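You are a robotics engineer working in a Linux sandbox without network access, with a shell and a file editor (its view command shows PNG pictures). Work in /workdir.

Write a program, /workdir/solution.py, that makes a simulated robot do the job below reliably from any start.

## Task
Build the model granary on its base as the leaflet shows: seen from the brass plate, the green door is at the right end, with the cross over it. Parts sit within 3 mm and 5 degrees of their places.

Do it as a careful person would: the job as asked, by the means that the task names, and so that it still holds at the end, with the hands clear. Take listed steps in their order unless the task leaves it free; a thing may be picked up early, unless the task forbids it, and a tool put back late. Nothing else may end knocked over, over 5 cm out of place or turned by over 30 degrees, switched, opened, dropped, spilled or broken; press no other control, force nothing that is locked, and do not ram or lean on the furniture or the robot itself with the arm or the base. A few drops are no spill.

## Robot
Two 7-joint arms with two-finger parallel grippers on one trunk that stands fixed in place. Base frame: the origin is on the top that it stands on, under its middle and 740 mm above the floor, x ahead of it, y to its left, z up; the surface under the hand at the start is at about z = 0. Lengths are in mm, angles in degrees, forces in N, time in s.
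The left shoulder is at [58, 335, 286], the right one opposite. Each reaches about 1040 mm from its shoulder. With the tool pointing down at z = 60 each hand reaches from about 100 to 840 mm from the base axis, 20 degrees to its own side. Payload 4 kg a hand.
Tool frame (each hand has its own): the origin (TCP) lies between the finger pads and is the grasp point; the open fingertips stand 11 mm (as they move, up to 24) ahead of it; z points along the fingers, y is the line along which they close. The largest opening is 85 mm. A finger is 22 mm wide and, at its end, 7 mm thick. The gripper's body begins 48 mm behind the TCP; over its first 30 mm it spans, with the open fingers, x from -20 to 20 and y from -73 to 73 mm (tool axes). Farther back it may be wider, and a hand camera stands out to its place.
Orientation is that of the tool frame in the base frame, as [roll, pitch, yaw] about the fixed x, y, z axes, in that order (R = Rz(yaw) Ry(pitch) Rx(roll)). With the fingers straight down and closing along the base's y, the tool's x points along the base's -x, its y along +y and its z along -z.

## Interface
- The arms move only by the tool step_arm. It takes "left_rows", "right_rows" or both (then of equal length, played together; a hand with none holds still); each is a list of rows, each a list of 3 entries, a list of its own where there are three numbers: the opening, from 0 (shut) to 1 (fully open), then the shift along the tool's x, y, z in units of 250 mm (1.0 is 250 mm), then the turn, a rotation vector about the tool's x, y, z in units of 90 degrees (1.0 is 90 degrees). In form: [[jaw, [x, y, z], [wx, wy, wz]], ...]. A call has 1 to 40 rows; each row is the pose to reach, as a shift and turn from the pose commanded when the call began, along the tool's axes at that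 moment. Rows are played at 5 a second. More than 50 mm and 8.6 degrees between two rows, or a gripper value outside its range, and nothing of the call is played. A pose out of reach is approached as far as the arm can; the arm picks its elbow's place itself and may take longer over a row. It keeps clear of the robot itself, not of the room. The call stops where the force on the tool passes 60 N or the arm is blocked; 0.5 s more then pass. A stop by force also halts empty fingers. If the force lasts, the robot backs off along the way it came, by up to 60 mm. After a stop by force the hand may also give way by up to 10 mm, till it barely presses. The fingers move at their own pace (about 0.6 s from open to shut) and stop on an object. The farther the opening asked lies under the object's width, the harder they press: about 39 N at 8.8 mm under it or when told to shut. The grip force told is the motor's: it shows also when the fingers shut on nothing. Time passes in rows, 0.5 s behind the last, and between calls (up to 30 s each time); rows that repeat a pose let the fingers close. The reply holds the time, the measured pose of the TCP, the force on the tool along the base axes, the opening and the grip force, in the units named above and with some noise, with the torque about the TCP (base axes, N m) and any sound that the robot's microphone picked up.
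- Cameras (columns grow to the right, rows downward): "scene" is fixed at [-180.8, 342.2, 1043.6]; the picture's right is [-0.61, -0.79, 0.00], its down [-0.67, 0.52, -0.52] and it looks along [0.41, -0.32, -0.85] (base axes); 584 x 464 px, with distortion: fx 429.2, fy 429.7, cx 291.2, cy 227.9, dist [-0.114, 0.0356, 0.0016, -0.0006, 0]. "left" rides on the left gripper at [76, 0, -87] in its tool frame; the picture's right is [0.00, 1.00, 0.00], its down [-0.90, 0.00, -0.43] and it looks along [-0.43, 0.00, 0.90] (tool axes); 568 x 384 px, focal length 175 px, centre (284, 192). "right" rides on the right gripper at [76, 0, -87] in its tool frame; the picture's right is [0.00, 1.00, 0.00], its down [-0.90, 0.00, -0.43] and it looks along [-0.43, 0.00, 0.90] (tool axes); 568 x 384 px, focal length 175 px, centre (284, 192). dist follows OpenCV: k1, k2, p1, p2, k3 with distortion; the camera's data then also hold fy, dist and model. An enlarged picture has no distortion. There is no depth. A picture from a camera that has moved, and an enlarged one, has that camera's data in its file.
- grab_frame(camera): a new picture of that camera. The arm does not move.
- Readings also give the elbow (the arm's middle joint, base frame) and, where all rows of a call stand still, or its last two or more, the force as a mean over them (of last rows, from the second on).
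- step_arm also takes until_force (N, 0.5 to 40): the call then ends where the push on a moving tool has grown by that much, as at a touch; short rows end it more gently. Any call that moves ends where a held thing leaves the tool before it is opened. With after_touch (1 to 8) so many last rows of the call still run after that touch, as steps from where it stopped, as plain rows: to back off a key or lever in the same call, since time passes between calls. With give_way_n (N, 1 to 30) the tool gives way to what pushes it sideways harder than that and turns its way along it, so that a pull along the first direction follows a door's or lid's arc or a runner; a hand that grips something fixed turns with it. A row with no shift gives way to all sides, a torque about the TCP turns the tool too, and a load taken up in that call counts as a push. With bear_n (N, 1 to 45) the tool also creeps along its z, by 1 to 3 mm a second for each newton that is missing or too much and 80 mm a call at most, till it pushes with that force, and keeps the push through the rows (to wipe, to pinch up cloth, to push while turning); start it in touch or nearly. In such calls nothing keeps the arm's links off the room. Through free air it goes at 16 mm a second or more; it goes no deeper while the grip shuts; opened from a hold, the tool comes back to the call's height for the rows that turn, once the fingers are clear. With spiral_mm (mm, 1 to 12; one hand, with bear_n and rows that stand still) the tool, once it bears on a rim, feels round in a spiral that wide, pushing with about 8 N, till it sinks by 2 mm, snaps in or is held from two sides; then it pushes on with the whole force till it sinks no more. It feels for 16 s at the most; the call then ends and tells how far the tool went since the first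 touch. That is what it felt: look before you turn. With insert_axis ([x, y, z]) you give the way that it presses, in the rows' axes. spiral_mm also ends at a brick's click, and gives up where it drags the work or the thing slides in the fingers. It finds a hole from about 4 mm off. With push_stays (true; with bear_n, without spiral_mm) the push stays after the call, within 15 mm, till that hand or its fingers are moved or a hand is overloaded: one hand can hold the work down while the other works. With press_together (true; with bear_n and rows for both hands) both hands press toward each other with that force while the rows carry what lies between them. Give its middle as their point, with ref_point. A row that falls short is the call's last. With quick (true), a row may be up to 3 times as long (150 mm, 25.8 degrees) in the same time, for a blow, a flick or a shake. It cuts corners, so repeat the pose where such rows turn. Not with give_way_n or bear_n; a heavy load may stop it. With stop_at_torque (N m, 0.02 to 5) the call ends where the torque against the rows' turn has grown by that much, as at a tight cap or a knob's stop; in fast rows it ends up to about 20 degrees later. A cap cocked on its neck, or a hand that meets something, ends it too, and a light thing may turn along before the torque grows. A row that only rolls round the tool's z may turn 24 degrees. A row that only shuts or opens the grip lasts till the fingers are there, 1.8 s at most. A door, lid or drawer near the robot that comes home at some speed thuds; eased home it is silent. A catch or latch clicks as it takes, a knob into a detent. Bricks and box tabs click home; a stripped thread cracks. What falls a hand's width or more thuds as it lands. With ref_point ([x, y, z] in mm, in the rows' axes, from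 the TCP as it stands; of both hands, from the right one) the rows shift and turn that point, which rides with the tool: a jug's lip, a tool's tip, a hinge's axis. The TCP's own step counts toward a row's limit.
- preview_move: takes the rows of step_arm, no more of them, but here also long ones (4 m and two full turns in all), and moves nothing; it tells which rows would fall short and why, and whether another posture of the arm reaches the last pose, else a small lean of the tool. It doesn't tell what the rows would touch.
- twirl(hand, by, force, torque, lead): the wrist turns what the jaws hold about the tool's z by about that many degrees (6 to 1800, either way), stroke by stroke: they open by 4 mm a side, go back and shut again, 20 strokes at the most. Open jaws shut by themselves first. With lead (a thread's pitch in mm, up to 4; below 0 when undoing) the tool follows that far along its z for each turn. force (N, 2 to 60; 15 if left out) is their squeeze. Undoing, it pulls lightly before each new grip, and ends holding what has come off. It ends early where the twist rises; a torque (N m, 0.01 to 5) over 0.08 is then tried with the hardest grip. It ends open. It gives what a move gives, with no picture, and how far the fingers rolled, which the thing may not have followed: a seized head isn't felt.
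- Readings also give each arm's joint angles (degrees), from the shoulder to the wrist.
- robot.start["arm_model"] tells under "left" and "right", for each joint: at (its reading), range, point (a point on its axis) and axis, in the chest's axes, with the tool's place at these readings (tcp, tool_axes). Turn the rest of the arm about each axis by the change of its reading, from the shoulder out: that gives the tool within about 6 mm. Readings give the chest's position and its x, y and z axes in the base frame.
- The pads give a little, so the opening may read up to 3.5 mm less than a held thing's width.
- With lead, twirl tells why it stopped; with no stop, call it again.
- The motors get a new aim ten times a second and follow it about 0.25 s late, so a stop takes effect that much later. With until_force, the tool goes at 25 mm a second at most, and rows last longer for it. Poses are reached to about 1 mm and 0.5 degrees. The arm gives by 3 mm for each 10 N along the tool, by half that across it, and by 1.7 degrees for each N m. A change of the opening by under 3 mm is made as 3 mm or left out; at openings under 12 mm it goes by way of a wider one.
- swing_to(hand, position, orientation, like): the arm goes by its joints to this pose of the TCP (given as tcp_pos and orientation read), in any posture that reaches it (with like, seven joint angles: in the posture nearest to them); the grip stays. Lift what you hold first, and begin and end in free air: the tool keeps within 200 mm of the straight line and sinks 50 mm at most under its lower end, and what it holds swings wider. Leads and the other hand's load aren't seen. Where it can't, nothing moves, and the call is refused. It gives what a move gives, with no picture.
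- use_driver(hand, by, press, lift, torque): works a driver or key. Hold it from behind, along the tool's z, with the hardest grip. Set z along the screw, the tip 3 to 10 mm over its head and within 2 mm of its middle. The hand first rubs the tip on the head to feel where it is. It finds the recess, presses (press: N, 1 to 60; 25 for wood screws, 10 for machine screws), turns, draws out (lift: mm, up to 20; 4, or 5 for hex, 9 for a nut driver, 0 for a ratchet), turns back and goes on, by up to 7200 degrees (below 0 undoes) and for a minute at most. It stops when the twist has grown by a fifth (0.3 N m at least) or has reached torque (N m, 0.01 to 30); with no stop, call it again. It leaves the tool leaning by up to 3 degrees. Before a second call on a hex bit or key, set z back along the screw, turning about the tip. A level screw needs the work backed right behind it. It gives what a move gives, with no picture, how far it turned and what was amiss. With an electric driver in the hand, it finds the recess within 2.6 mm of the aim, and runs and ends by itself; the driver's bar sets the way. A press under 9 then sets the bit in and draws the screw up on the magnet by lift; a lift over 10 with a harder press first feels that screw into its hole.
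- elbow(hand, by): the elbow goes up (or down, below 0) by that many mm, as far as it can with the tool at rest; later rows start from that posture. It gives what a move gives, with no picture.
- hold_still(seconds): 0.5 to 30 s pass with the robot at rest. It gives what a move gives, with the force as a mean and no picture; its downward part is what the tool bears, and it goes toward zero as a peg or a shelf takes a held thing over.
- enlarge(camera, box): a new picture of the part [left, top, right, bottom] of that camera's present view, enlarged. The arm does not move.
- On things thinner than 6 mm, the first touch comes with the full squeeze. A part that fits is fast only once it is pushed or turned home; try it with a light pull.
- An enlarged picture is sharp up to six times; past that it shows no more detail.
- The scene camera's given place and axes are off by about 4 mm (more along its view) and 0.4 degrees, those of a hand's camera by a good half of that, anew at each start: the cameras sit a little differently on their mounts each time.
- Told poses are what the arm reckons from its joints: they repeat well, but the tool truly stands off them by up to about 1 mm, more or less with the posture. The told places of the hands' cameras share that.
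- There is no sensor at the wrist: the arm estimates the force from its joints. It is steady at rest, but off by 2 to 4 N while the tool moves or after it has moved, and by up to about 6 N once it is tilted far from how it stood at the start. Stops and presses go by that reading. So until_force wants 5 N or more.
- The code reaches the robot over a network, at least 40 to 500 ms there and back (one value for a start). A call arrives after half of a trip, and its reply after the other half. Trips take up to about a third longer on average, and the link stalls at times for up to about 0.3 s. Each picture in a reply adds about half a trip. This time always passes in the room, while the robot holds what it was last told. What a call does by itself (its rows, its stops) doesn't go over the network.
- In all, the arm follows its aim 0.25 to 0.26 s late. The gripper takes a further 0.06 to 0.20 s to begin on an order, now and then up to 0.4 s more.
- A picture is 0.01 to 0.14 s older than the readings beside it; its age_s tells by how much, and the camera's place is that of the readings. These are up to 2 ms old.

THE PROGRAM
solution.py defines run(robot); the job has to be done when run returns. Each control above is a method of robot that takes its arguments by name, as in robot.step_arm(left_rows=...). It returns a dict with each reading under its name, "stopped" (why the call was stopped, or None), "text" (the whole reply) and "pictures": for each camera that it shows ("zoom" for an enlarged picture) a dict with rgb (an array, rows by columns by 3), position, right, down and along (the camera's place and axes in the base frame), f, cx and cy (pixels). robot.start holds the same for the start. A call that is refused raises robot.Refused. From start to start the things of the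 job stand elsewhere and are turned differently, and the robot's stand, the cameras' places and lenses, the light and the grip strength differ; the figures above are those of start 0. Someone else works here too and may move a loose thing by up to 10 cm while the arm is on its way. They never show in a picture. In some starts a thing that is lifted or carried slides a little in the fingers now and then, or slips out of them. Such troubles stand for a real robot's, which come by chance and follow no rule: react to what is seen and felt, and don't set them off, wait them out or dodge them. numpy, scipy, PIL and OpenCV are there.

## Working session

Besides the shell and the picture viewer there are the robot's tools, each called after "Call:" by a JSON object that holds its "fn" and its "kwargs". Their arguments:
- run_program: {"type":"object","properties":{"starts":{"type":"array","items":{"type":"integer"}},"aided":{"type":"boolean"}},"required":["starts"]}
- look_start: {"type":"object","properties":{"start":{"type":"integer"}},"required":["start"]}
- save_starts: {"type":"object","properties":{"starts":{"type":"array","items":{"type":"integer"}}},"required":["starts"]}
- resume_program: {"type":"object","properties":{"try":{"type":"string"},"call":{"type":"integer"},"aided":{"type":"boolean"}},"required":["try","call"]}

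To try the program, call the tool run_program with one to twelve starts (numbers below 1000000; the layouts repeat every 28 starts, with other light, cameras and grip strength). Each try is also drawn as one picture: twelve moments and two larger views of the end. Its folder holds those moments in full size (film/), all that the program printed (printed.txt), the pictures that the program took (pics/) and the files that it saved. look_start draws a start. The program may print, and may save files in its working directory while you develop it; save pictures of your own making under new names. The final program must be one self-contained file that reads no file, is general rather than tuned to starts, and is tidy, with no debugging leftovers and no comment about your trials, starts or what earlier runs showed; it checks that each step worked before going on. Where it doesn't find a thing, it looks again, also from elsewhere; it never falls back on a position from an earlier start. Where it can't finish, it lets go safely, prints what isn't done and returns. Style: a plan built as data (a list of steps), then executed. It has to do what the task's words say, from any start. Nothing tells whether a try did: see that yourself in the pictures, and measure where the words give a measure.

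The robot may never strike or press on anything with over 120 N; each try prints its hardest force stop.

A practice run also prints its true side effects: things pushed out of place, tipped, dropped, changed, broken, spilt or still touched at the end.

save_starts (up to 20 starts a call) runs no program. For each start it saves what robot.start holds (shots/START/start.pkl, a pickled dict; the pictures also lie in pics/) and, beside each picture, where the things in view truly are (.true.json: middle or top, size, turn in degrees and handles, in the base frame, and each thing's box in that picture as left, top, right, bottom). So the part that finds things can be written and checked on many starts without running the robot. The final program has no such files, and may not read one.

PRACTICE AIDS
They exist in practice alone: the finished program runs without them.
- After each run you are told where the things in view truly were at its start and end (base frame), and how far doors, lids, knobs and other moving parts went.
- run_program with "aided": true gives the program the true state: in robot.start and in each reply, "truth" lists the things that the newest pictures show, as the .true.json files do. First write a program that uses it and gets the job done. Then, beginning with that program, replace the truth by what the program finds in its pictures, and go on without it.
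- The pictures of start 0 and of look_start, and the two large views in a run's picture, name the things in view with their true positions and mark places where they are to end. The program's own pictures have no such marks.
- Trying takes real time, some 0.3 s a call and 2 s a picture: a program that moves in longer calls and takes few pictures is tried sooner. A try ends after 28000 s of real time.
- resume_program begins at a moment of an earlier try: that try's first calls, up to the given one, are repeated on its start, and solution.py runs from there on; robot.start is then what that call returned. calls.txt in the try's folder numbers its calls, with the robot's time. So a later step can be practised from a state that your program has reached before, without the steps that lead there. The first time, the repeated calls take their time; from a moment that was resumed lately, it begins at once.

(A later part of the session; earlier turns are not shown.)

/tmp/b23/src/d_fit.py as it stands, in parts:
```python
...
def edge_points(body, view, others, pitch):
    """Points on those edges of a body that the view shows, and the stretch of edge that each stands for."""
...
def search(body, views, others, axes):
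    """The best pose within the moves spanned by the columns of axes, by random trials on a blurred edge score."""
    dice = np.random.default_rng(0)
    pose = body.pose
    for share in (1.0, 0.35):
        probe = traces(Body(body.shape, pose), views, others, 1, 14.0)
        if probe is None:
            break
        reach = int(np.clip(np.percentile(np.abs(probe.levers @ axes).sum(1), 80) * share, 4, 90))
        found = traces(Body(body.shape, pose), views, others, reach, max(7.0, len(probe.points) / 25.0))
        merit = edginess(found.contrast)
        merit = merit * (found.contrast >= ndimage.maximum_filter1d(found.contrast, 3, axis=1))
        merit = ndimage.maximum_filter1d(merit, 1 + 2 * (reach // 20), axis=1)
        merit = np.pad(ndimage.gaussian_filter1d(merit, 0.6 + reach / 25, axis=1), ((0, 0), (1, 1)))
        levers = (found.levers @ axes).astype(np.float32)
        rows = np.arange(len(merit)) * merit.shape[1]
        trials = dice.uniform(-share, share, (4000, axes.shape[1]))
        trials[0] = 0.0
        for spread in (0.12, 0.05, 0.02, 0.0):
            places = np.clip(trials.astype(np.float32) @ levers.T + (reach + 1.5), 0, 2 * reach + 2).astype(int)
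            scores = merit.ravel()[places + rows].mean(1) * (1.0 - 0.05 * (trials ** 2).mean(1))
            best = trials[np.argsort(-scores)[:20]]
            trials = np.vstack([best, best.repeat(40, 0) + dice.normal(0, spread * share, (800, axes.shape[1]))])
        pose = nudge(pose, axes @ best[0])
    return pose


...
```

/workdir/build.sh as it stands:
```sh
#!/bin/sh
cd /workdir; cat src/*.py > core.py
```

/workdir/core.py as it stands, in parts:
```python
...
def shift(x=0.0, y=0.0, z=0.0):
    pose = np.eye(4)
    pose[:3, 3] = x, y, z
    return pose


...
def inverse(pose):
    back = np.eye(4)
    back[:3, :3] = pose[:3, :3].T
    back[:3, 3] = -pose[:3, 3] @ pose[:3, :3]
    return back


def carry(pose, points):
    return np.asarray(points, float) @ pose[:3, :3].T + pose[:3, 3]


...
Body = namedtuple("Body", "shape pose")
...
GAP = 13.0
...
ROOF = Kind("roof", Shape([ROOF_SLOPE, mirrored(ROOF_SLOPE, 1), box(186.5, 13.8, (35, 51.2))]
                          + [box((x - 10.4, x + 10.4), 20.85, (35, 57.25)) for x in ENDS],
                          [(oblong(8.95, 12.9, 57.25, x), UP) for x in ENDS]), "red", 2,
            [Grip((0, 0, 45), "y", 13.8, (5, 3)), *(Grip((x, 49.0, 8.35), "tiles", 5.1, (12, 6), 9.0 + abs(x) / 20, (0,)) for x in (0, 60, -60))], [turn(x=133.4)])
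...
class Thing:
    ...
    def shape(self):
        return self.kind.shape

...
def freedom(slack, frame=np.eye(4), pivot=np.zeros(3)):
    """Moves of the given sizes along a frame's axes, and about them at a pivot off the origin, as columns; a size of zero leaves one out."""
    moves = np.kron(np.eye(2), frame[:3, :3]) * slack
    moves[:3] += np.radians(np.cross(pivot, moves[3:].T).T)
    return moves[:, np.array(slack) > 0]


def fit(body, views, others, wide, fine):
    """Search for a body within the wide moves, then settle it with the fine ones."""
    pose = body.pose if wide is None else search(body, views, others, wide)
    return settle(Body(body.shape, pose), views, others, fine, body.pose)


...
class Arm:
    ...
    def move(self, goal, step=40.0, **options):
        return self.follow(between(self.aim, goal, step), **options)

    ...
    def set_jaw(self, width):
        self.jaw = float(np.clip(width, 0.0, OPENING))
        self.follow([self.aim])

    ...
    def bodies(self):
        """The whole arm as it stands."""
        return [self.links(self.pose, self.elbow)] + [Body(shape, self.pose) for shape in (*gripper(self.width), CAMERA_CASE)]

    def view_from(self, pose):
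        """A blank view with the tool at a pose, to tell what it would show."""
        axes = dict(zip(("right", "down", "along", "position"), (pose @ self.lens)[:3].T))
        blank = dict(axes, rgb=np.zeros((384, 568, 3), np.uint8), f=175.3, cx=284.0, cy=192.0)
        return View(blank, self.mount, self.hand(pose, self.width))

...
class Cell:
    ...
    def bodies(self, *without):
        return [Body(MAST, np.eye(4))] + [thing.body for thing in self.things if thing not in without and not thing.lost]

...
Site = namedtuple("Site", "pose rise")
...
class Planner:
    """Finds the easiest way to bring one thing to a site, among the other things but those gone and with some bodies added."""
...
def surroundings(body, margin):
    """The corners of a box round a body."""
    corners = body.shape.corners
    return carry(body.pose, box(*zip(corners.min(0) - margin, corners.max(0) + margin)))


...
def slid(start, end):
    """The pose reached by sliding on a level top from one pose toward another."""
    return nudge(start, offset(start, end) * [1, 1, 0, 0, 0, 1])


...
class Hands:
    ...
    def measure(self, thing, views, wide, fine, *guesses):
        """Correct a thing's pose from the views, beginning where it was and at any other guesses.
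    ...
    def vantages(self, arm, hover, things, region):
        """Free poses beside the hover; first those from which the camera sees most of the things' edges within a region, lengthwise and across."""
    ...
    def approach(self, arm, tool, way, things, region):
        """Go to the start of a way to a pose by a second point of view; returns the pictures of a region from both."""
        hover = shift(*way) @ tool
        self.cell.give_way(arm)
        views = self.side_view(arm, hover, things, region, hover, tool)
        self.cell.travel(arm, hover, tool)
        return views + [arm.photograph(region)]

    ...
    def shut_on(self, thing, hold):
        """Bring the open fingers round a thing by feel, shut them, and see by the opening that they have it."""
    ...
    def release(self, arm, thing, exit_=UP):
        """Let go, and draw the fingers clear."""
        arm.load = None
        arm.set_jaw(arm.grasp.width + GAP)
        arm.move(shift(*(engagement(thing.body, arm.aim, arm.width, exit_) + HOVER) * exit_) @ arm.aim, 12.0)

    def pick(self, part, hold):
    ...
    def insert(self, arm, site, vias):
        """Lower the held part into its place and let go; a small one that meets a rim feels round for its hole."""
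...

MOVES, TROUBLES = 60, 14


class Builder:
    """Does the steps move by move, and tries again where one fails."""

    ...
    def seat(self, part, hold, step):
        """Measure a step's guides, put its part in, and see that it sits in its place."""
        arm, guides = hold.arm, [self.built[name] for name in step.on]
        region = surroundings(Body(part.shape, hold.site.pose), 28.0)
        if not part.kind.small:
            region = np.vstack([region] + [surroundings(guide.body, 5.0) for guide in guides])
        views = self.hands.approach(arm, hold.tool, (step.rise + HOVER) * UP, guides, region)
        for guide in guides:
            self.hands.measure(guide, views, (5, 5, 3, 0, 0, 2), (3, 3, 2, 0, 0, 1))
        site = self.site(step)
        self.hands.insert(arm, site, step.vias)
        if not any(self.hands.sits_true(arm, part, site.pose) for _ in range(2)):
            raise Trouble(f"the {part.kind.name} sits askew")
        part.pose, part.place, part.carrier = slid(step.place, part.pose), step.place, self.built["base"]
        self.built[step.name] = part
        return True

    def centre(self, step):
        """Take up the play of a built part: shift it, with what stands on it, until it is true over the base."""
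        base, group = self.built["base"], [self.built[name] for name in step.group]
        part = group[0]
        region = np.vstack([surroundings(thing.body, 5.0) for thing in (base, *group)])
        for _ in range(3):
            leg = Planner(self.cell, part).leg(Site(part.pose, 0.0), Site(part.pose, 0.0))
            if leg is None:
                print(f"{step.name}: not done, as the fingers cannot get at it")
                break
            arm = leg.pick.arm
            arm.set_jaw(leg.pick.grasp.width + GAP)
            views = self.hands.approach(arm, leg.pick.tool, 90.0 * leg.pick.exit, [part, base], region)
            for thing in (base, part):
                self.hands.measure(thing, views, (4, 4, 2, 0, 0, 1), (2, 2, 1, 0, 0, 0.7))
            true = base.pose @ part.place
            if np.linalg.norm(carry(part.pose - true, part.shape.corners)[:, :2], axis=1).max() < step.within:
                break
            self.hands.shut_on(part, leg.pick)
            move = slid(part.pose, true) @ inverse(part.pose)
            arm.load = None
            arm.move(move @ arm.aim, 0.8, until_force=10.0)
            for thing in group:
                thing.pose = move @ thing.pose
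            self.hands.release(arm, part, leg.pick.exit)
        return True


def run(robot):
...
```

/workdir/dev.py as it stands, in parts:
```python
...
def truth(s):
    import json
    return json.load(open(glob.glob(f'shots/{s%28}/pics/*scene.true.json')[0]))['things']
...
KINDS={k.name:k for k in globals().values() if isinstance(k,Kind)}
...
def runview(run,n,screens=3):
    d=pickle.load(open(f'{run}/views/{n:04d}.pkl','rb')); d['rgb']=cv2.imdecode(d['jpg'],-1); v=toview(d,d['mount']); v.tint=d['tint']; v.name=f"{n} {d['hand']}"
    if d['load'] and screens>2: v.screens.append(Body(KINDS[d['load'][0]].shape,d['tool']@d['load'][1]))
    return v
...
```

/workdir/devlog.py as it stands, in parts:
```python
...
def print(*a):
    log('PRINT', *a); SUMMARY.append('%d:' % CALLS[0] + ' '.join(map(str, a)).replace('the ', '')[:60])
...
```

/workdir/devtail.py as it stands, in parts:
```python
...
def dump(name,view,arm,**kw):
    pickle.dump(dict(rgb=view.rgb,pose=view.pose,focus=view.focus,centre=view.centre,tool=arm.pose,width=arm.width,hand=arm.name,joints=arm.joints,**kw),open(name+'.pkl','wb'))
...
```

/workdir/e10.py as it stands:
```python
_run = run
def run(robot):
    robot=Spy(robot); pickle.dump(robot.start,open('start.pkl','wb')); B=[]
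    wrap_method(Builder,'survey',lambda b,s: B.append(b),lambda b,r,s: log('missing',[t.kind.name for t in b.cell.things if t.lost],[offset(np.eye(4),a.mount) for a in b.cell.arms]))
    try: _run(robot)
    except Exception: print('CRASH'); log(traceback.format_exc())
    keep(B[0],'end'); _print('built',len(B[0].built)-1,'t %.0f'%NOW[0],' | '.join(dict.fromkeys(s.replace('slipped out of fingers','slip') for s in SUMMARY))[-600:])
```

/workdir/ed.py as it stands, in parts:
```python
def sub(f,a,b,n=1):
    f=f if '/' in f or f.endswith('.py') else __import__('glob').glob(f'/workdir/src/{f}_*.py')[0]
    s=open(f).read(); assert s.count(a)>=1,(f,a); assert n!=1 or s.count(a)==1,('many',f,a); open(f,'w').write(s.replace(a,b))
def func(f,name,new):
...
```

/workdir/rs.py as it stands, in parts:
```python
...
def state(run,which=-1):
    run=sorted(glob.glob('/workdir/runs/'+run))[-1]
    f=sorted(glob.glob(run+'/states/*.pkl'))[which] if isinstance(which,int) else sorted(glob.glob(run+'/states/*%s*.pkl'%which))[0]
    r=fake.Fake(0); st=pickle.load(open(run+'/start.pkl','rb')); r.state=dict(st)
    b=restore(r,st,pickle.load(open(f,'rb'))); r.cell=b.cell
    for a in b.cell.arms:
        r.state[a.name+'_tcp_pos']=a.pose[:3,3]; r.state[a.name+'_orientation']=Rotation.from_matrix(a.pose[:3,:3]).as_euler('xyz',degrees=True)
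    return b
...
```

```bash
cd /workdir && export OMP_NUM_THREADS=1 && cp solution.py bak/final_049.py && cat rs.py sf.py && python3 t98.py floor | cut -c1-170 && python3 sf.py 048_start89 602 604
```

```text
"offline: restore a saved state with the fake robot"
import sys,glob,pickle
src=open('/workdir/core.py').read()+open('/workdir/devlog.py').read()
exec(compile(src,'core+devlog','exec'))
log=lambda *a: None
import fake
SAVE[0]=False
def state(run,which=-1):
    run=sorted(glob.glob('/workdir/runs/'+run))[-1]
    f=sorted(glob.glob(run+'/states/*.pkl'))[which] if isinstance(which,int) else sorted(glob.glob(run+'/states/*%s*.pkl'%which))[0]
    r=fake.Fake(0); st=pickle.load(open(run+'/start.pkl','rb')); r.state=dict(st)
    b=restore(r,st,pickle.load(open(f,'rb'))); r.cell=b.cell
    for a in b.cell.arms:
        r.state[a.name+'_tcp_pos']=a.pose[:3,3]; r.state[a.name+'_orientation']=Rotation.from_matrix(a.pose[:3,:3]).as_euler('xyz',degrees=True)
    return b
def views_of(run,b,lo,hi):
    run=sorted(glob.glob('/workdir/runs/'+run))[-1]; c=b.cell; W={a:[] for a in c.arms}
    old=[(a.pose,a.elbow,a.width) for a in c.arms]
    for f in sorted(glob.glob(run+'/views/*.pkl')):
        if lo<=int(f[-8:-4])<=hi:
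            d=pickle.load(open(f,'rb')); P=d['pose']; arm=[a for a in c.arms if a.name==d['hand']][0]
            v=View(dict(rgb=cv2.imdecode(d['jpg'],-1),right=P[:3,0],down=P[:3,1],along=P[:3,2],position=P[:3,3],f=d['focus'],cx=d['centre'][0]+.5,cy=d['centre'][1]+.5),arm.mount,[Body(s,d['tool']) for s in gripper(d['width'])])
            v.tint=arm.tint; v.extra=d; v.name='%d %s'%(d['n'],d['hand'])
            for a,(p,e,w) in zip(c.arms,d['arms']): a.pose,a.elbow,a.width=p,e,w
            W[arm].append(c.screened(arm,v))
    for a,(p,e,w) in zip(c.arms,old): a.pose,a.elbow,a.width=p,e,w
    return W
def crops(V,p,bodies,half=45,sc=3,n=4,images=None):
    import dev; ims=[]
    for k,v in enumerate(V):
        u=v.project(np.array(p,float))
        if v.shows(u,5):
            if images is not None: keep=v.rgb; v.rgb=(np.clip(images[k]@np.array([[0,1,0],[1,0,0],[1,1,0],[1,1,1.]]),0,1)*255).astype(np.uint8)
            im=cv2.copyMakeBorder(dev.draw(v,bodies,sc=sc),half*sc,half*sc,half*sc,half*sc,cv2.BORDER_CONSTANT); x,y=(u*sc).astype(int)
            if images is not None: v.rgb=keep
            im=im[y:y+2*half*sc,x:x+2*half*sc].copy(); cv2.putText(im,v.name,(3,14),0,.5,(255,0,255),1); ims.append(im)
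    return ims
print=__import__('builtins').print
from dev import *
import sys
a=[x for x in sys.argv[2:] if not x.startswith('-')]
run=sorted(glob.glob('runs/'+sys.argv[1]))[-1]
if '-v' in sys.argv: sheet([draw(runview(run,int(n)),[],gain=1.3) for n in a],min(len(a),2 if len(a)<5 else 3),sc=1 if len(a)<5 else .75)
else: showfits(run,list(map(int,a)),2 if '-2' in sys.argv else 3,prior='-p' in sys.argv,sc=1 if '-2' in sys.argv else .75)
035_44 2 (-0.6 0.5 -0.1|.76 194) (0.3 0.3 0.0|.80 194) (0.1 -0.4 -0.0|.78 209)
       fl 0.8, 0.2 do 1.1, 1.1 pl 0.8, 0.3  =>  fl 0.7,-0.8 do 0.9, 0.0 pl 0.6,-0.6 
035_45 3 (-0.4 -0.1 0.1|.72 162) (-0.4 0.1 -0.1|.84 173) (1.4 0.0 -0.1|.66 164)
       fl 0.1, 1.5 do-0.3, 1.3 pl-0.5, 1.7  =>  fl-0.9, 1.6 do-0.3, 1.3 pl-0.5, 1.7 
035_46 0 (0.6 -0.4 0.1|.70 198)
035_47 0 (0.1 -0.1 -0.0|.82 164)
035_48 0 (-0.1 0.4 0.0|.74 218)
035_49 0 (0.4 -0.0 -0.2|.66 216)
035_51 1 (0.1 -0.5 0.0|.74 212) (0.3 0.1 0.1|.79 213)
       fl 0.9, 1.1 do 0.8, 1.2 pl 0.9, 1.1  =>  fl 0.7, 0.2 do 0.7, 0.2 pl 0.8, 0.1 
035_53 0 (-0.5 -0.3 0.1|.77 192)
035_54 0 (-0.6 -0.1 -0.1|.72 194)
035_55 0 (0.1 -0.2 0.1|.89 174)
036_56 0 (0.2 -0.3 -0.1|.75 197)
036_57 0 (-0.5 1.9 -0.1|.77 187)
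036_58 0 (-0.0 0.6 -0.0|.78 207)
036_60 0 (-0.1 -0.2 -0.1|.69 194)
036_61 0 (0.3 0.2 -0.1|.72 190)
036_62 0 (-0.2 -0.0 0.1|.80 204)
036_75 0 (0.5 0.2 -0.0|.83 165)
036_81 0 (-0.1 -0.2 0.1|.70 195)
036_82 1 (-0.3 1.0 0.1|.75 209) (0.1 -0.1 0.0|.68 210)
       fl 0.9, 0.3 do 1.3, 1.1 pl 1.8, 1.4  =>  fl 0.6,-0.6 do 1.0, 0.2 pl 1.5, 0.4 
039_78 0 (0.5 -0.4 0.2|.65 199)
041_63 0 (0.0 -0.6 0.2|.68 230)
041_64 0 (-1.1 0.7 -0.0|.81 219)
041_65 0 (0.1 -0.2 0.1|.86 168)
041_66 0 (0.2 -0.2 -0.0|.73 212)
041_67 0 (-0.6 -0.8 0.1|.81 212)
041_68 0 (0.8 -0.3 0.1|.69 166)
041_69 0 (-0.3 0.6 -0.1|.86 191)
041_70 1 (-0.2 -1.5 0.0|.72 189) (-0.1 0.4 0.0|.63 183)
       fl 1.5, 1.6 do 1.5, 1.8 pl 1.4, 1.4  =>  fl 0.2, 0.8 do 0.3, 1.0 pl 0.2, 0.5 
041_71 0 (0.1 -0.2 0.0|.81 164)
041_72 1 (0.1 0.3 0.0|.73 210) (0.0 0.1 -0.1|.76 194)
       fl 0.9, 0.5 do 1.0, 0.5 pl 0.7,-0.6  =>  fl-0.1, 0.6 do 1.1, 1.5 pl 0.9, 1.4 
041_73 0 (0.1 -0.0 0.0|.71 213)
041_74 0 (0.1 -0.5 0.1|.79 198)
047_84 3 (0.7 -0.1 0.1|.77 213) (0.1 0.1 0.0|.76 212) (0.1 -0.1 0.1|.75 212)
       fl 0.6, 1.2 do 0.5, 1.7 pl 1.0, 2.6  =>  fl 0.2, 0.2 do 0.9,-0.3 pl 0.6, 1.6 
047_86 3 (0.2 0.5 0.0|.73 195) (-0.0 -0.2 -0.0|.74 194) (0.1 0.3 -0.0|.76 194)
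       fl 0.3,-0.0 do-0.1,-1.0 pl-0.3, 0.8  =>  fl-1.4,-0.4 do-0.1,-0.0 pl-1.0, 0.7 
047_90 0 (-1.3 0.3 0.1|.79 202)
047_91 1 (0.1 -0.3 0.0|.73 233) (-0.0 0.1 -0.0|.73 232)
       fl-0.0,-0.7 do 0.1,-1.5 pl-0.2, 0.2  =>  fl-0.2, 0.3 do-0.1,-0.5 pl-0.4, 1.1 
048_85 1 (0.6 0.5 -0.0|.72 185) (0.1 -0.1 -0.0|.73 185)
       fl 0.7,-0.2 do 0.7,-1.1 pl 0.7, 0.7  =>  fl 0.7, 0.8 do 0.7,-0.1 pl 0.7, 0.7 
048_87 0 (-0.1 0.3 0.1|.88 191)
048_88 0 (-0.6 0.0 -0.1|.68 196)
048_89 1 (0.4 -0.1 -0.1|.70 206) (0.1 0.0 -0.0|.62 192)
       fl-1.0,-0.4 do-1.5,-1.7 pl-1.0,-0.9  =>  fl-1.0,-0.3 do-0.3,-0.9 pl-1.1,-1.0 
048_92 0 (0.0 -0.2 0.0|.81 216)
048_93 0 (0.6 1.0 0.1|.85 171)
048_94 1 (-0.3 0.6 -0.1|.77 198) (-0.1 0.0 -0.0|.76 198)
       fl 0.5, 0.5 do 0.4, 2.1 pl 0.7,-0.1  =>  fl 0.3,-0.5 do 0.0, 0.1 pl 0.7,-0.1 
```

View /workdir/v/a.png

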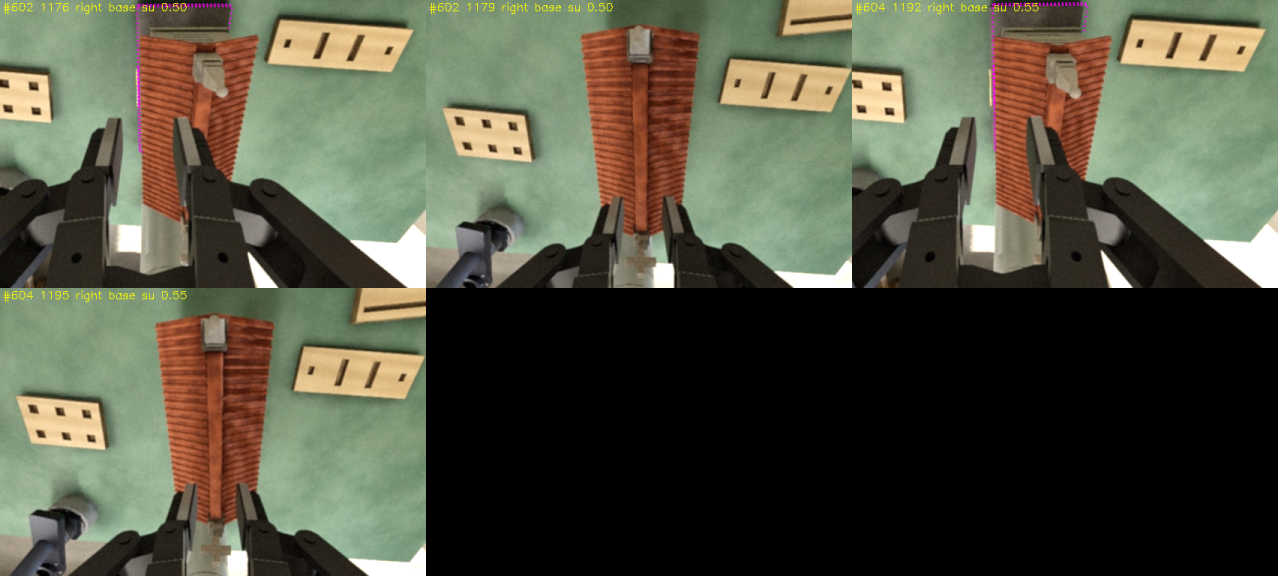

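```bash
cd /workdir && export OMP_NUM_THREADS=1 && grep -n "def runview" -A14 dev.py && grep -n "def showfits" -A14 dev.py && head -12 dev.py && grep -n "def relocate" -A12 src/h_cell.py
```

```text
108:def runview(run,n,screens=3):
109-    d=pickle.load(open(f'{run}/views/{n:04d}.pkl','rb')); d['rgb']=cv2.imdecode(d['jpg'],-1); v=toview(d,d['mount']); v.tint=d['tint']; v.name=f"{n} {d['hand']}"
110-    if d['load'] and screens>2: v.screens.append(Body(KINDS[d['load'][0]].shape,d['tool']@d['load'][1]))
111-    return v
112-def showfits(run,ids,cols=3,gain=1.3,prior=False,sc=1):
113-    F=pickle.load(open(f'{run}/fits.pkl','rb')); ims=[]
114-    for i in ids:
115-        f=F[i]
116-        for n,k in zip(f['views'],f['screens']):
117-            v=runview(run,n,k); v.name=f"#{i} {v.name} {f['kind']} su {f['support']:.2f}"
118-            ims.append(draw(v,[Body(KINDS[f['kind']].shape,f['prior' if prior else 'pose'])],others=[Body(KINDS[a].shape,b) for a,b in f['others']],gain=gain))
119-    sheet(ims,min(cols,len(ims)),sc=sc)
112:def showfits(run,ids,cols=3,gain=1.3,prior=False,sc=1):
113-    F=pickle.load(open(f'{run}/fits.pkl','rb')); ims=[]
114-    for i in ids:
115-        f=F[i]
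116-        for n,k in zip(f['views'],f['screens']):
117-            v=runview(run,n,k); v.name=f"#{i} {v.name} {f['kind']} su {f['support']:.2f}"
118-            ims.append(draw(v,[Body(KINDS[f['kind']].shape,f['prior' if prior else 'pose'])],others=[Body(KINDS[a].shape,b) for a,b in f['others']],gain=gain))
119-    sheet(ims,min(cols,len(ims)),sc=sc)
from core import *
import pickle, glob, os
from scipy.optimize import least_squares
np.set_printoptions(precision=2,suppress=True,linewidth=160)
def loadview(f,mount=np.eye(4)):
    d=pickle.load(open(f,'rb')); P=d['pose']
    v=View(dict(rgb=d['rgb'],right=P[:3,0],down=P[:3,1],along=P[:3,2],position=P[:3,3],f=d['focus'],cx=d['centre'][0]+.5,cy=d['centre'][1]+.5),mount,[Body(s,d['tool']) for s in gripper(d['width'])])
    v.told=P; v.tool=d['tool']; v.name=f.split('/')[-1][:-4]; v.d=d; return v
def draw(v,bodies,sc=1,others=(),col=(255,0,255),gain=1.0):
    im=cv2.resize(v.rgb,None,fx=sc,fy=sc,interpolation=cv2.INTER_CUBIC) if sc!=1 else v.rgb.copy()
    if gain!=1: im=np.clip(im*float(gain),0,255).astype(np.uint8)
    for b in bodies:
320:    def relocate(self, thing, pose):
321-        """Note a thing's new pose; whatever it carries goes with it."""
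322-        for rider in self.riders(thing):
323-            rider.pose = pose @ inverse(thing.pose) @ rider.pose
324-        thing.pose = pose
325-
326-    def review(self, views, things):
327-        """Count as lost those of the things that the views should show plainly and do not."""
328-        loads = [arm.load for arm in self.arms]
329-        for thing in things:
330-            if not (thing.lost or thing in loads):
331-                found = fit(thing.body, views, self.bodies(thing, *loads), None, freedom((2, 2, 1, 0, 0, 1)))
332-                if found.count > 25 and found.support < 0.25:
```

```bash
cd /workdir && export OMP_NUM_THREADS=1 && cat > t99.py <<'EOF'
"refit the measurements of built guides with other windows"
from dev import *
import sys, collections
from multiprocessing import Pool
ZS={'base':0,'floor':79,'door gable':91,'plain gable':91,'roof':150}
def job(run):
    F=pickle.load(open(run+'/fits.pkl','rb')); T=pickle.load(open(run+'/truth.pkl','rb')); out=[]
    for i,f in enumerate(F):
        k=f['kind']
        if f['who']!='measure' or k not in ZS or abs(f['prior'][2,3]-ZS[k])>1e-3 or f['wide'] is None or f['wide'].shape[1]!=4: continue
        if k=='base' and f['wide'][0,0]>4.5: continue
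        V=[runview(run,n,s) for n,s in zip(f['views'],f['screens'])]; O=[Body(KINDS[a].shape,b) for a,b in f['others']]
        c=[t for n,t in T if k in t['name'] and n<=f['views'][-1] and n>=f['views'][0]-2 and (k!='roof')]
        tr=np.array(c[-1]['centre'][:2]) if c else None
        if k=='base' and c: tr=tr+0.6*f['prior'][:2,1]
        res=[(f['pose'],f['support'])]
        for w in (freedom((2,2,1,0,0,.7)),None):
            g=fit(Body(KINDS[k].shape,f['prior']),V,O,w,f['fine']); res.append((g.pose,g.support))
        load=pickle.load(open(f'{run}/views/{f["views"][0]:04d}.pkl','rb'))['load']
        out.append(dict(run=run,i=i,kind=k,truth=tr,prior=f['prior'],res=res,load=load and load[0],roof=any(a=='roof' and b[2,3]>100 for a,b in f['others'])))
    return out
runs=[r for r in sorted(glob.glob('runs/0*')) if 35<=int(r[5:8])<=48 and os.path.exists(r+'/truth.pkl') and os.path.exists(r+'/fits.pkl') and os.path.exists(r+'/views')]
with Pool(2) as p: R=sum(p.map(job,runs,1),[])
pickle.dump(R,open('/tmp/refit.pkl','wb')); print(len(R))
EOF
time python3 t99.py; cat > t100.py <<'EOF'
from dev import *
import collections
R=pickle.load(open('/tmp/refit.pkl','rb')); G=collections.defaultdict(list)
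for r in R: G[r['kind'],str(r['load']),r['roof']].append(r)
for k,L in sorted(G.items()):
    print(k,len(L))
    T=[r for r in L if r['truth'] is not None]
    if T:
        for j,n in enumerate(('prior','wide','narrow','none')):
            e=np.array([(([r['prior']]+[p for p,s in r['res']])[j][:2,3]-r['truth'])@r['prior'][:2,:2] for r in T]); d=np.linalg.norm(e,axis=1)
            print('   ',n,len(T),'mean',e.mean(0),'std',e.std(0),'>2.5:',(d>2.5).sum(),'max %.1f'%d.max())
    for r in L:
        d=[(p[:2,3]-r['prior'][:2,3])@r['prior'][:2,:2] for p,s in r['res']]
        if np.linalg.norm(d[0]-d[1])>1.2 or np.linalg.norm(d[0])>3: print('       ',r['run'][5:],r['i'],'true',None if r['truth'] is None else ((r['truth']-r['prior'][:2,3])@r['prior'][:2,:2]).round(1),*['%s %.2f'%(a.round(1),s) for a,(p,s) in zip(d,r['res'])])
EOF
python3 t100.py
```

```text
738
('base', 'None', False) 59
    prior 59 mean [ 0.1  -0.01] std [0.72 0.53] >2.5: 0 max 1.8
    wide 59 mean [-0.01  0.08] std [0.67 0.59] >2.5: 0 max 1.8
    narrow 59 mean [-0.01  0.08] std [0.67 0.59] >2.5: 0 max 1.8
    none 59 mean [-0.01  0.06] std [0.67 0.58] >2.5: 0 max 1.8
('base', 'None', True) 60
    prior 60 mean [-0.03  0.12] std [0.71 0.81] >2.5: 0 max 2.4
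    wide 60 mean [-0.01  0.29] std [0.88 1.12] >2.5: 1 max 6.1
    narrow 60 mean [0.03 0.26] std [0.81 0.94] >2.5: 0 max 2.5
    none 60 mean [0.03 0.23] std [0.81 0.9 ] >2.5: 0 max 2.4
        047_start90 492 true [-0.7 -0.5] [-0.1 -0.5] 0.50 [0.  1.9] 0.62 [-0.  0.] 0.52
        048_start89 604 true [ 0.8 -1.3] [-1.9  4.1] 0.55 [ 0.4 -0.1] 0.53 [ 0.4 -0.1] 0.53
('door gable', 'roof', False) 49
    prior 49 mean [-0.22  0.24] std [1.1  0.92] >2.5: 3 max 4.2
    wide 49 mean [-0.57 -0.07] std [1.54 0.75] >2.5: 5 max 5.9
    narrow 49 mean [-0.31  0.  ] std [0.68 0.74] >2.5: 1 max 3.2
    none 49 mean [-0.23  0.02] std [0.92 0.75] >2.5: 2 max 4.4
        036_start81 415 true [ 0.2 -0.4] [-4.9  0.2] 0.47 [ 0.1 -0.5] 0.48 [ 0.  -0.5] 0.46
        041_start63 519 true [ 0.4 -0.8] [-4.5 -2.2] 0.48 [-0.7 -0.7] 0.37 [-0.7 -0.7] 0.37
        047_start84 469 true [ 2.7 -2. ] [ 5.5 -1. ] 0.58 [0.2 0. ] 0.49 [0.2 0. ] 0.48
        047_start86 475 true [-3.8 -1.8] [-4.  -0.5] 0.57 [-3.7 -0.7] 0.58 [ 0.3 -0.2] 0.23
        047_start91 431 true [ 0.2 -1.1] [-4.6 -1.5] 0.52 [-0.5  0.1] 0.52 [-0.5  0.1] 0.51
        048_start89 524 true [ 0.1 -0.4] [-5.5 -1.9] 0.46 [-0.9 -0.8] 0.40 [-0.9 -0.7] 0.42
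('door gable', 'wall', False) 113
    prior 113 mean [ 0.08 -0.14] std [0.72 0.69] >2.5: 3 max 2.6
    wide 113 mean [ 0.06 -0.08] std [0.72 0.62] >2.5: 2 max 2.6
    narrow 113 mean [ 0.07 -0.08] std [0.72 0.62] >2.5: 2 max 2.6
    none 113 mean [ 0.07 -0.08] std [0.71 0.62] >2.5: 2 max 2.6
('floor', 'None', False) 59
    prior 59 mean [-0.29  0.07] std [0.65 0.69] >2.5: 0 max 2.0
    wide 59 mean [-0.04 -0.17] std [0.7  0.61] >2.5: 0 max 2.3
    narrow 59 mean [-0.04 -0.17] std [0.7  0.61] >2.5: 0 max 2.3
    none 59 mean [-0.04 -0.16] std [0.7 0.6] >2.5: 0 max 2.2
('floor', 'door gable', False) 49
    prior 49 mean [0.12 0.05] std [0.66 0.61] >2.5: 1 max 2.8
    wide 49 mean [0.08 0.17] std [0.66 0.67] >2.5: 1 max 2.6
    narrow 49 mean [0.08 0.17] std [0.66 0.67] >2.5: 1 max 2.6
    none 49 mean [0.08 0.15] std [0.67 0.65] >2.5: 1 max 2.6
('floor', 'plain gable', False) 46
    prior 46 mean [0.02 0.16] std [0.63 0.66] >2.5: 0 max 2.1
    wide 46 mean [-0.15  0.1 ] std [0.61 0.6 ] >2.5: 0 max 2.3
    narrow 46 mean [-0.15  0.1 ] std [0.61 0.6 ] >2.5: 0 max 2.3
    none 46 mean [-0.15  0.1 ] std [0.61 0.6 ] >2.5: 0 max 2.3
('plain gable', 'roof', False) 49
    prior 49 mean [ 0.13 -0.31] std [1.05 0.81] >2.5: 3 max 3.8
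    wide 49 mean [-0.39 -0.1 ] std [1.26 0.78] >2.5: 2 max 6.6
    narrow 49 mean [-0.26 -0.08] std [0.89 0.78] >2.5: 1 max 5.0
    none 49 mean [-0.26 -0.09] std [0.89 0.78] >2.5: 1 max 5.0
        041_start63 520 true [0.5 0.9] [-6.1  0.1] 0.51 [-0.2 -0. ] 0.51 [-0.2 -0. ] 0.51
        047_start84 470 true [-2.   0.8] [-3.5 -1. ] 0.51 [-3.5 -1. ] 0.51 [-3.4 -1. ] 0.51
('plain gable', 'wall', False) 112
    prior 112 mean [0.12 0.02] std [0.78 0.66] >2.5: 3 max 3.2
    wide 112 mean [ 0.03 -0.01] std [0.77 0.58] >2.5: 2 max 3.2
    narrow 112 mean [ 0.03 -0.01] std [0.77 0.58] >2.5: 2 max 3.2
    none 112 mean [ 0.06 -0.04] std [0.84 0.6 ] >2.5: 3 max 3.5
        035_start50 432 true [-3.2  0. ] [-2.9  1.5] 0.46 [-2.9  1.5] 0.46 [0.4 0.3] 0.13
('roof', 'None', False) 60
        048_start89 605 true None [ 1.4 -5.8] 0.69 [ 1.4 -5.8] 0.69 [ 0.8 -0.4] 0.25
('roof', 'cross', False) 40
('roof', 'pinnacle', False) 42
real	0m21.922s
user	0m39.001s
sys	0m2.155s
```

```bash
cd /workdir && export OMP_NUM_THREADS=1 && sed -i "s/ZS={'base':0,/ZS={'pillar':12,'base':0,/; /if k=='base' and f\['wide'\]/d; s/and (k!='roof')\]/and k!='roof' and np.linalg.norm(t['centre'][:2]-f['prior'][:2,3])<15]/" t99.py && python3 t99.py && cat > t101.py <<'EOF'
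from dev import *
R=pickle.load(open('/tmp/refit.pkl','rb'))
for r in R:
    d=[(p[:2,3]-r['prior'][:2,3])@r['prior'][:2,:2] for p,s in r['res']]; s=[s for p,s in r['res']]
    if np.linalg.norm(d[0]-d[2])>0.7 and s[2]>s[0]-0.25: print(r['run'][5:],r['i'],r['kind'],r['load'],'true',None if r['truth'] is None else ((r['truth']-r['prior'][:2,3])@r['prior'][:2,:2]).round(1),*['%s %.2f'%(a.round(1),b) for a,b in zip(d,s)])
EOF
python3 t101.py
```

```text
1424
035_start45 54 base pillar true [0.9 0.8] [-0.6  1.2] 0.78 [-0.6  1.2] 0.78 [-0.3  0.3] 0.71
035_start45 399 base None true [0.6 0.6] [0.1 1.4] 0.66 [0.1 1.4] 0.66 [0.1 0.5] 0.65
035_start49 385 plain gable roof true [0.1 1.1] [-0.3  0.2] 0.50 [0.  0.9] 0.53 [0.  0.9] 0.53
036_start58 330 roof cross true None [0.7 0.7] 0.60 [0.7 0.6] 0.61 [ 0.7 -0.3] 0.55
036_start58 348 roof pinnacle true None [-0.3 -0.8] 0.60 [-0.3 -0.8] 0.60 [-0.3 -0. ] 0.59
036_start62 10 base pillar true [1.2 0.9] [1.4 0.8] 0.88 [1.4 0.8] 0.88 [-0.9  0.9] 0.63
036_start62 377 roof pinnacle true None [-1.4  0.1] 0.68 [-1.4  0.1] 0.69 [0.4 0.5] 0.54
036_start75 44 base pillar true [-2.5 -0.6] [-2.  -1.9] 0.63 [-2.  -1.9] 0.62 [ 1.8 -1.9] 0.51
036_start75 312 base floor true [0.4 1.2] [2.  0.4] 0.77 [2.  0.4] 0.78 [-0.2  0.1] 0.64
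036_start75 436 roof cross true None [1.6 0.4] 0.70 [1.6 0.4] 0.70 [-0.2  0.3] 0.51
036_start80 13 base pillar true [-3.1  0.7] [-2.9 -0.1] 0.68 [-2.9 -0.1] 0.68 [ 0.5 -0.1] 0.54
036_start81 415 door gable roof true [ 0.2 -0.4] [-4.9  0.2] 0.47 [ 0.1 -0.5] 0.48 [ 0.  -0.5] 0.46
036_start82 443 roof pinnacle true None [-0.7  1. ] 0.51 [-0.7  1.2] 0.51 [-0.7  0.2] 0.44
041_start63 519 door gable roof true [ 0.4 -0.8] [-4.5 -2.2] 0.48 [-0.7 -0.7] 0.37 [-0.7 -0.7] 0.37
041_start63 520 plain gable roof true [0.5 0.9] [-6.1  0.1] 0.51 [-0.2 -0. ] 0.51 [-0.2 -0. ] 0.51
041_start68 428 roof cross true None [0.8 1.5] 0.57 [0.8 1.5] 0.57 [0.8 0.3] 0.52
041_start73 475 roof pinnacle true None [-0.8  1. ] 0.54 [-0.8  1. ] 0.54 [-0.9  0.1] 0.44
047_start84 469 door gable roof true [ 2.7 -2. ] [ 5.5 -1. ] 0.58 [0.2 0. ] 0.49 [0.2 0. ] 0.48
047_start84 500 roof cross true None [-0.4 -1.8] 0.59 [-0.3 -1.9] 0.59 [ 0.4 -1.9] 0.59
047_start84 532 roof pinnacle true None [-0.6  2.8] 0.55 [-0.6  2.8] 0.55 [-0.5  0.9] 0.41
047_start91 431 door gable roof true [ 0.2 -1.1] [-4.6 -1.5] 0.52 [-0.5  0.1] 0.52 [-0.5  0.1] 0.51
048_start89 524 door gable roof true [ 0.1 -0.4] [-5.5 -1.9] 0.46 [-0.9 -0.8] 0.40 [-0.9 -0.7] 0.42
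048_start89 604 base None true [ 0.8 -1.3] [-1.9  4.1] 0.55 [ 0.4 -0.1] 0.53 [ 0.4 -0.1] 0.53
048_start94 333 floor door gable true [ 0.5 -0.9] [0.1 0.5] 0.76 [0.1 0.5] 0.76 [-0.2 -0.2] 0.75
048_start94 456 roof cross true None [0.1 1.8] 0.59 [0.1 1.9] 0.60 [0.2 0.8] 0.51
048_start97 335 pillar capstone true [ 0.6 -0.3] [-0.3 -4. ] 0.23 [2.2 2. ] 0.21 [-0.  -0.4] 0.23
```

```bash
cd /workdir && export OMP_NUM_THREADS=1 && cat ed.py && cat > /tmp/e.py <<'EOF'
import sys; sys.path.insert(0,'/workdir')
from ed import *
sub('l','''            self.hands.measure(guide, views, (5, 5, 3, 0, 0, 2), (3, 3, 2, 0, 0, 1))
''','''            self.hands.measure(guide, views, MOSTLY_HIDDEN if part.kind is ROOF else (5, 5, 3, 0, 0, 2), (3, 3, 2, 0, 0, 1))
''')
sub('l','''MOVES, TROUBLES = 60, 14
''','''MOVES, TROUBLES = 60, 14
TOLERANCE = 3.0
# How far to search for a thing of which few edges show, so as not to take another thing's for them.
MOSTLY_HIDDEN = (2, 2, 1, 0, 0, 0.7)
''')
func('l','centre','''    def centre(self, step):
        """Take up the play of a built part: shift it, with what stands on it, until it is true over the base."""
        base, group = self.built["base"], [self.built[name] for name in step.group]
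        part, seats = group[0], [inverse(group[0].pose) @ thing.pose for thing in group]
        region = np.vstack([surroundings(thing.body, 5.0) for thing in (base, *group)])
        for shifts in itertools.count():
            leg = Planner(self.cell, part).leg(Site(part.pose, 0.0), Site(part.pose, 0.0))
            if leg is None:
                print(f"{step.name}: not done, as the fingers cannot get at it")
                return True
            arm = leg.pick.arm
            arm.set_jaw(leg.pick.grasp.width + GAP)
            views = self.hands.approach(arm, leg.pick.tool, 90.0 * leg.pick.exit, [base], region)
            for thing, wide in ((base, MOSTLY_HIDDEN), (part, (4, 4, 2, 0, 0, 1))):
                self.hands.measure(thing, views, wide, (2, 2, 1, 0, 0, 0.7))
            true = slid(part.pose, base.pose @ part.place)
            error = np.linalg.norm(carry(part.pose - true, part.shape.corners), axis=1).max()
            if error < step.within or shifts == 3:
                if error > TOLERANCE:
                    print(f"{step.name}: not done, as a corner stays {error:.1f} mm off")
                return True
            self.hands.shut_on(part, leg.pick)
            arm.load = None
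            arm.move(true @ inverse(part.pose) @ arm.aim, 0.8, until_force=10.0)
            for thing, seat in zip(group, seats):
                thing.pose = true @ seat
            self.hands.release(arm, part, leg.pick.exit)
''')
sub('d','by random trials on a blurred edge score','by scoring random ones on blurred edges')
sub('d','trials','moves',0)
EOF
python3 /tmp/e.py && sh build.sh && grep -n "moves" src/d_fit.py && grep -n "centred" devlog.py && tail -25 devlog.py && cat > t102.py <<'EOF'
from rs import *
for run in ['048_start89','048_start87','036_start62','036_start75','035_start55','041_start66','036_start81','035_start53','039_start78']:
    b=state(run); base,part=b.built['base'],b.built['roof']; group=[b.built[n] for n in ('roof','cross','pinnacle')]
    region = np.vstack([surroundings(thing.body, 5.0) for thing in (base, *group)])
    leg = Planner(b.cell, part).leg(Site(part.pose, 0.0), Site(part.pose, 0.0)); arm=leg.pick.arm; arm.width=leg.pick.grasp.width+GAP
    hover=shift(*90*leg.pick.exit)@leg.pick.tool
    for things in ([part,base],[base]):
        p=next(b.hands.vantages(arm,hover,things,region)); v=arm.view_from(p)
        print(run,len(things),(inverse(hover)@p)[:3,3],[len(edge_points(t.body,v,b.cell.bodies(t),7.0)[0]) for t in (base,part)])
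EOF
python3 t102.py
```

```text
def sub(f,a,b,n=1):
    f=f if '/' in f or f.endswith('.py') else __import__('glob').glob(f'/workdir/src/{f}_*.py')[0]
    s=open(f).read(); assert s.count(a)>=1,(f,a); assert n!=1 or s.count(a)==1,('many',f,a); open(f,'w').write(s.replace(a,b))
def func(f,name,new):
    "replace a def (method or function) by name"
    import re
    f=__import__('glob').glob(f'/workdir/src/{f}_*.py')[0]; L=open(f).read().split('\n')
    i=[k for k,l in enumerate(L) if re.match(r'\s*(def|class) %s[(:]'%name,l)]; assert len(i)==1,(name,i); i=i[0]
    ind=len(L[i])-len(L[i].lstrip()); j=i+1
    while j<len(L) and (not L[j].strip() or len(L[j])-len(L[j].lstrip())>ind): j+=1
    while not L[j-1].strip(): j-=1
    if new is None:
        while j<len(L) and not L[j].strip(): j+=1
    open(f,'w').write('\n'.join(L[:i]+([] if new is None else new.strip('\n').split('\n'))+L[j:]))
136:    """The best pose within the moves spanned by the columns of axes, by scoring random ones on blurred edges."""
151:        moves = dice.uniform(-share, share, (4000, axes.shape[1]))
152:        moves[0] = 0.0
154:            places = np.clip(moves.astype(np.float32) @ levers.T + (reach + 1.5), 0, 2 * reach + 2).astype(int)
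155:            scores = merit.ravel()[places + rows].mean(1) * (1.0 - 0.05 * (moves ** 2).mean(1))
156:            best = moves[np.argsort(-scores)[:20]]
157:            moves = np.vstack([best, best.repeat(40, 0) + dice.normal(0, spread * share, (800, axes.shape[1]))])
163:    """The step that takes up most of the offsets, heeding neither stray ones nor moves that they leave open."""
189:    moves = np.kron(np.eye(2), frame[:3, :3]) * slack
190:    moves[:3] += np.radians(np.cross(pivot, moves[3:].T).T)
191:    return moves[:, np.array(slack) > 0]
195:    """Search for a body within the wide moves, then settle it with the fine ones."""
100:wrap_method(Builder, 'centre', lambda s, step: (keep(s, step.name), log('STEP', step.name)), lambda s, r, step: log(' centred', [offset(s.built['base'].pose @ s.built[n].place, s.built[n].pose) for n in step.group[:1]]))
wrap_method(Cell, 'search', lambda s, t: log(' search', t.kind.name, t.pose[:3, 3]), lambda s, r, t: log(' found', t.kind.name, t.pose[:3, 3], 'up', t.pose[:3, 2], 'lost', [t.kind.name for t in s.things if t.lost]))
for m in ('put', 'make_room'): wrap_method(Builder, m, lambda s, step: (keep(s, step.name), log('STEP', step.name)))
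wrap_method(Builder, 'recover', lambda s, thing: keep(s, 'recover'))
def snapshot(b):
    T = b.cell.things
    ix = lambda t: None if t is None else T.index(t)
    return dict(calls=CALLS[0], done=b.done, things=[(t.kind.name, t.pose, t.place, ix(t.carrier)) for t in T], lost=[t.lost for t in T], more=[{k: v for k, v in t.__dict__.items() if k not in ('kind', 'shape', 'carrier')} for t in T], built={n: ix(t) for n, t in b.built.items()},
                cell={k: getattr(b.cell, k) for k in ('corners', 'bounds')}, rests=[b.cell.rests[a] for a in b.cell.arms],
                arms=[dict({k: v for k, v in a.__dict__.items() if k not in ('robot', 'column', 'load', 'grasp')}, load=ix(a.load), grasp=a.grasp and tuple(a.grasp)) for a in b.cell.arms])
def restore(robot, start, S):
    robot.start = start
    b = Builder(robot); c = b.cell
    c.things = [Thing(KINDS[n], p) for n, p, _, _ in S['things']]
    for t, (_, _, place, k) in zip(c.things, S['things']): t.place, t.carrier = place, None if k is None else c.things[k]
    [setattr(t, 'lost', l) or setattr(t, 'sunk', 12.0 * bool(t.carrier)) for t, l in zip(c.things, S['lost'])]; [t.__dict__.update(d) for t, d in zip(c.things, S.get('more', ()))]; b.built = {n: c.things[k] for n, k in S['built'].items()}
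    c.__dict__.update(S['cell']); c.rests = dict(zip(c.arms, S['rests']))
    for a, d in zip(c.arms, S['arms']):
        a.__dict__.update(d); a.load = None if d['load'] is None else c.things[d['load']]; a.grasp = d['grasp'] and Grasp(*d['grasp'])
    CALLS[0] = S['calls']; b.done = S.get('done', next((k for k, st in enumerate(PLAN) if isinstance(st, Put) and st.name not in b.built), len(PLAN)))
    return b
def keep(b, name):
    if name == 'end': pickle.dump(TRUTH, open('truth.pkl', 'wb'))
    os.makedirs('states', exist_ok=True); pickle.dump(snapshot(b), open('states/%04d_%s.pkl' % (CALLS[0], name.replace(' ', '_')), 'wb'))
wrap_method(Builder, 'centre', lambda s, step: (keep(s, step.name), log('STEP', step.name)), lambda s, r, step: log(' centred', [offset(s.built['base'].pose @ s.built[n].place, s.built[n].pose) for n in step.group[:1]]))
wrap_method(Arm, 'untwist', lambda s: log('   untwist', s.name, s.joints.round()), lambda s, r: log('        ->', s.joints.round()))
048_start89 2 [106.64 -55.03 -15.  ] [47, 90]
048_start89 1 [106.64 -55.03 -15.  ] [47, 90]
048_start87 2 [106.33  55.63 -15.  ] [47, 82]
048_start87 1 [ 56.76 181.32 -15.  ] [62, 102]
036_start62 2 [109.75 -48.53 -15.  ] [43, 87]
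036_start62 1 [  43.28 -111.92  -15.  ] [62, 94]
036_start75 2 [ 90.44 -78.87 -15.  ] [38, 88]
036_start75 1 [ 143.2  -124.87  -15.  ] [47, 56]
035_start55 2 [ 25.88 188.23 -50.  ] [61, 125]
035_start55 1 [ 25.88 188.23 -15.  ] [64, 133]
041_start66 2 [ 99.1  -67.68 -15.  ] [49, 80]
041_start66 1 [ 156.9  -107.16  -15.  ] [59, 46]
036_start81 2 [  93.75 -165.26  -15.  ] [63, 89]
036_start81 1 [  93.75 -165.26  -15.  ] [63, 89]
035_start53 2 [104.62  58.78 -15.  ] [39, 84]
035_start53 1 [  93.07 -165.64  -15.  ] [54, 92]
039_start78 2 [112.34  42.18 -15.  ] [40, 83]
039_start78 1 [ 49.61 109.26 -15.  ] [62, 86]
```

```bash
cd /workdir && cat core.py devlog.py e10.py inj.py > solution.py && python3 -c "import solution"
```

```text
(no output)
```

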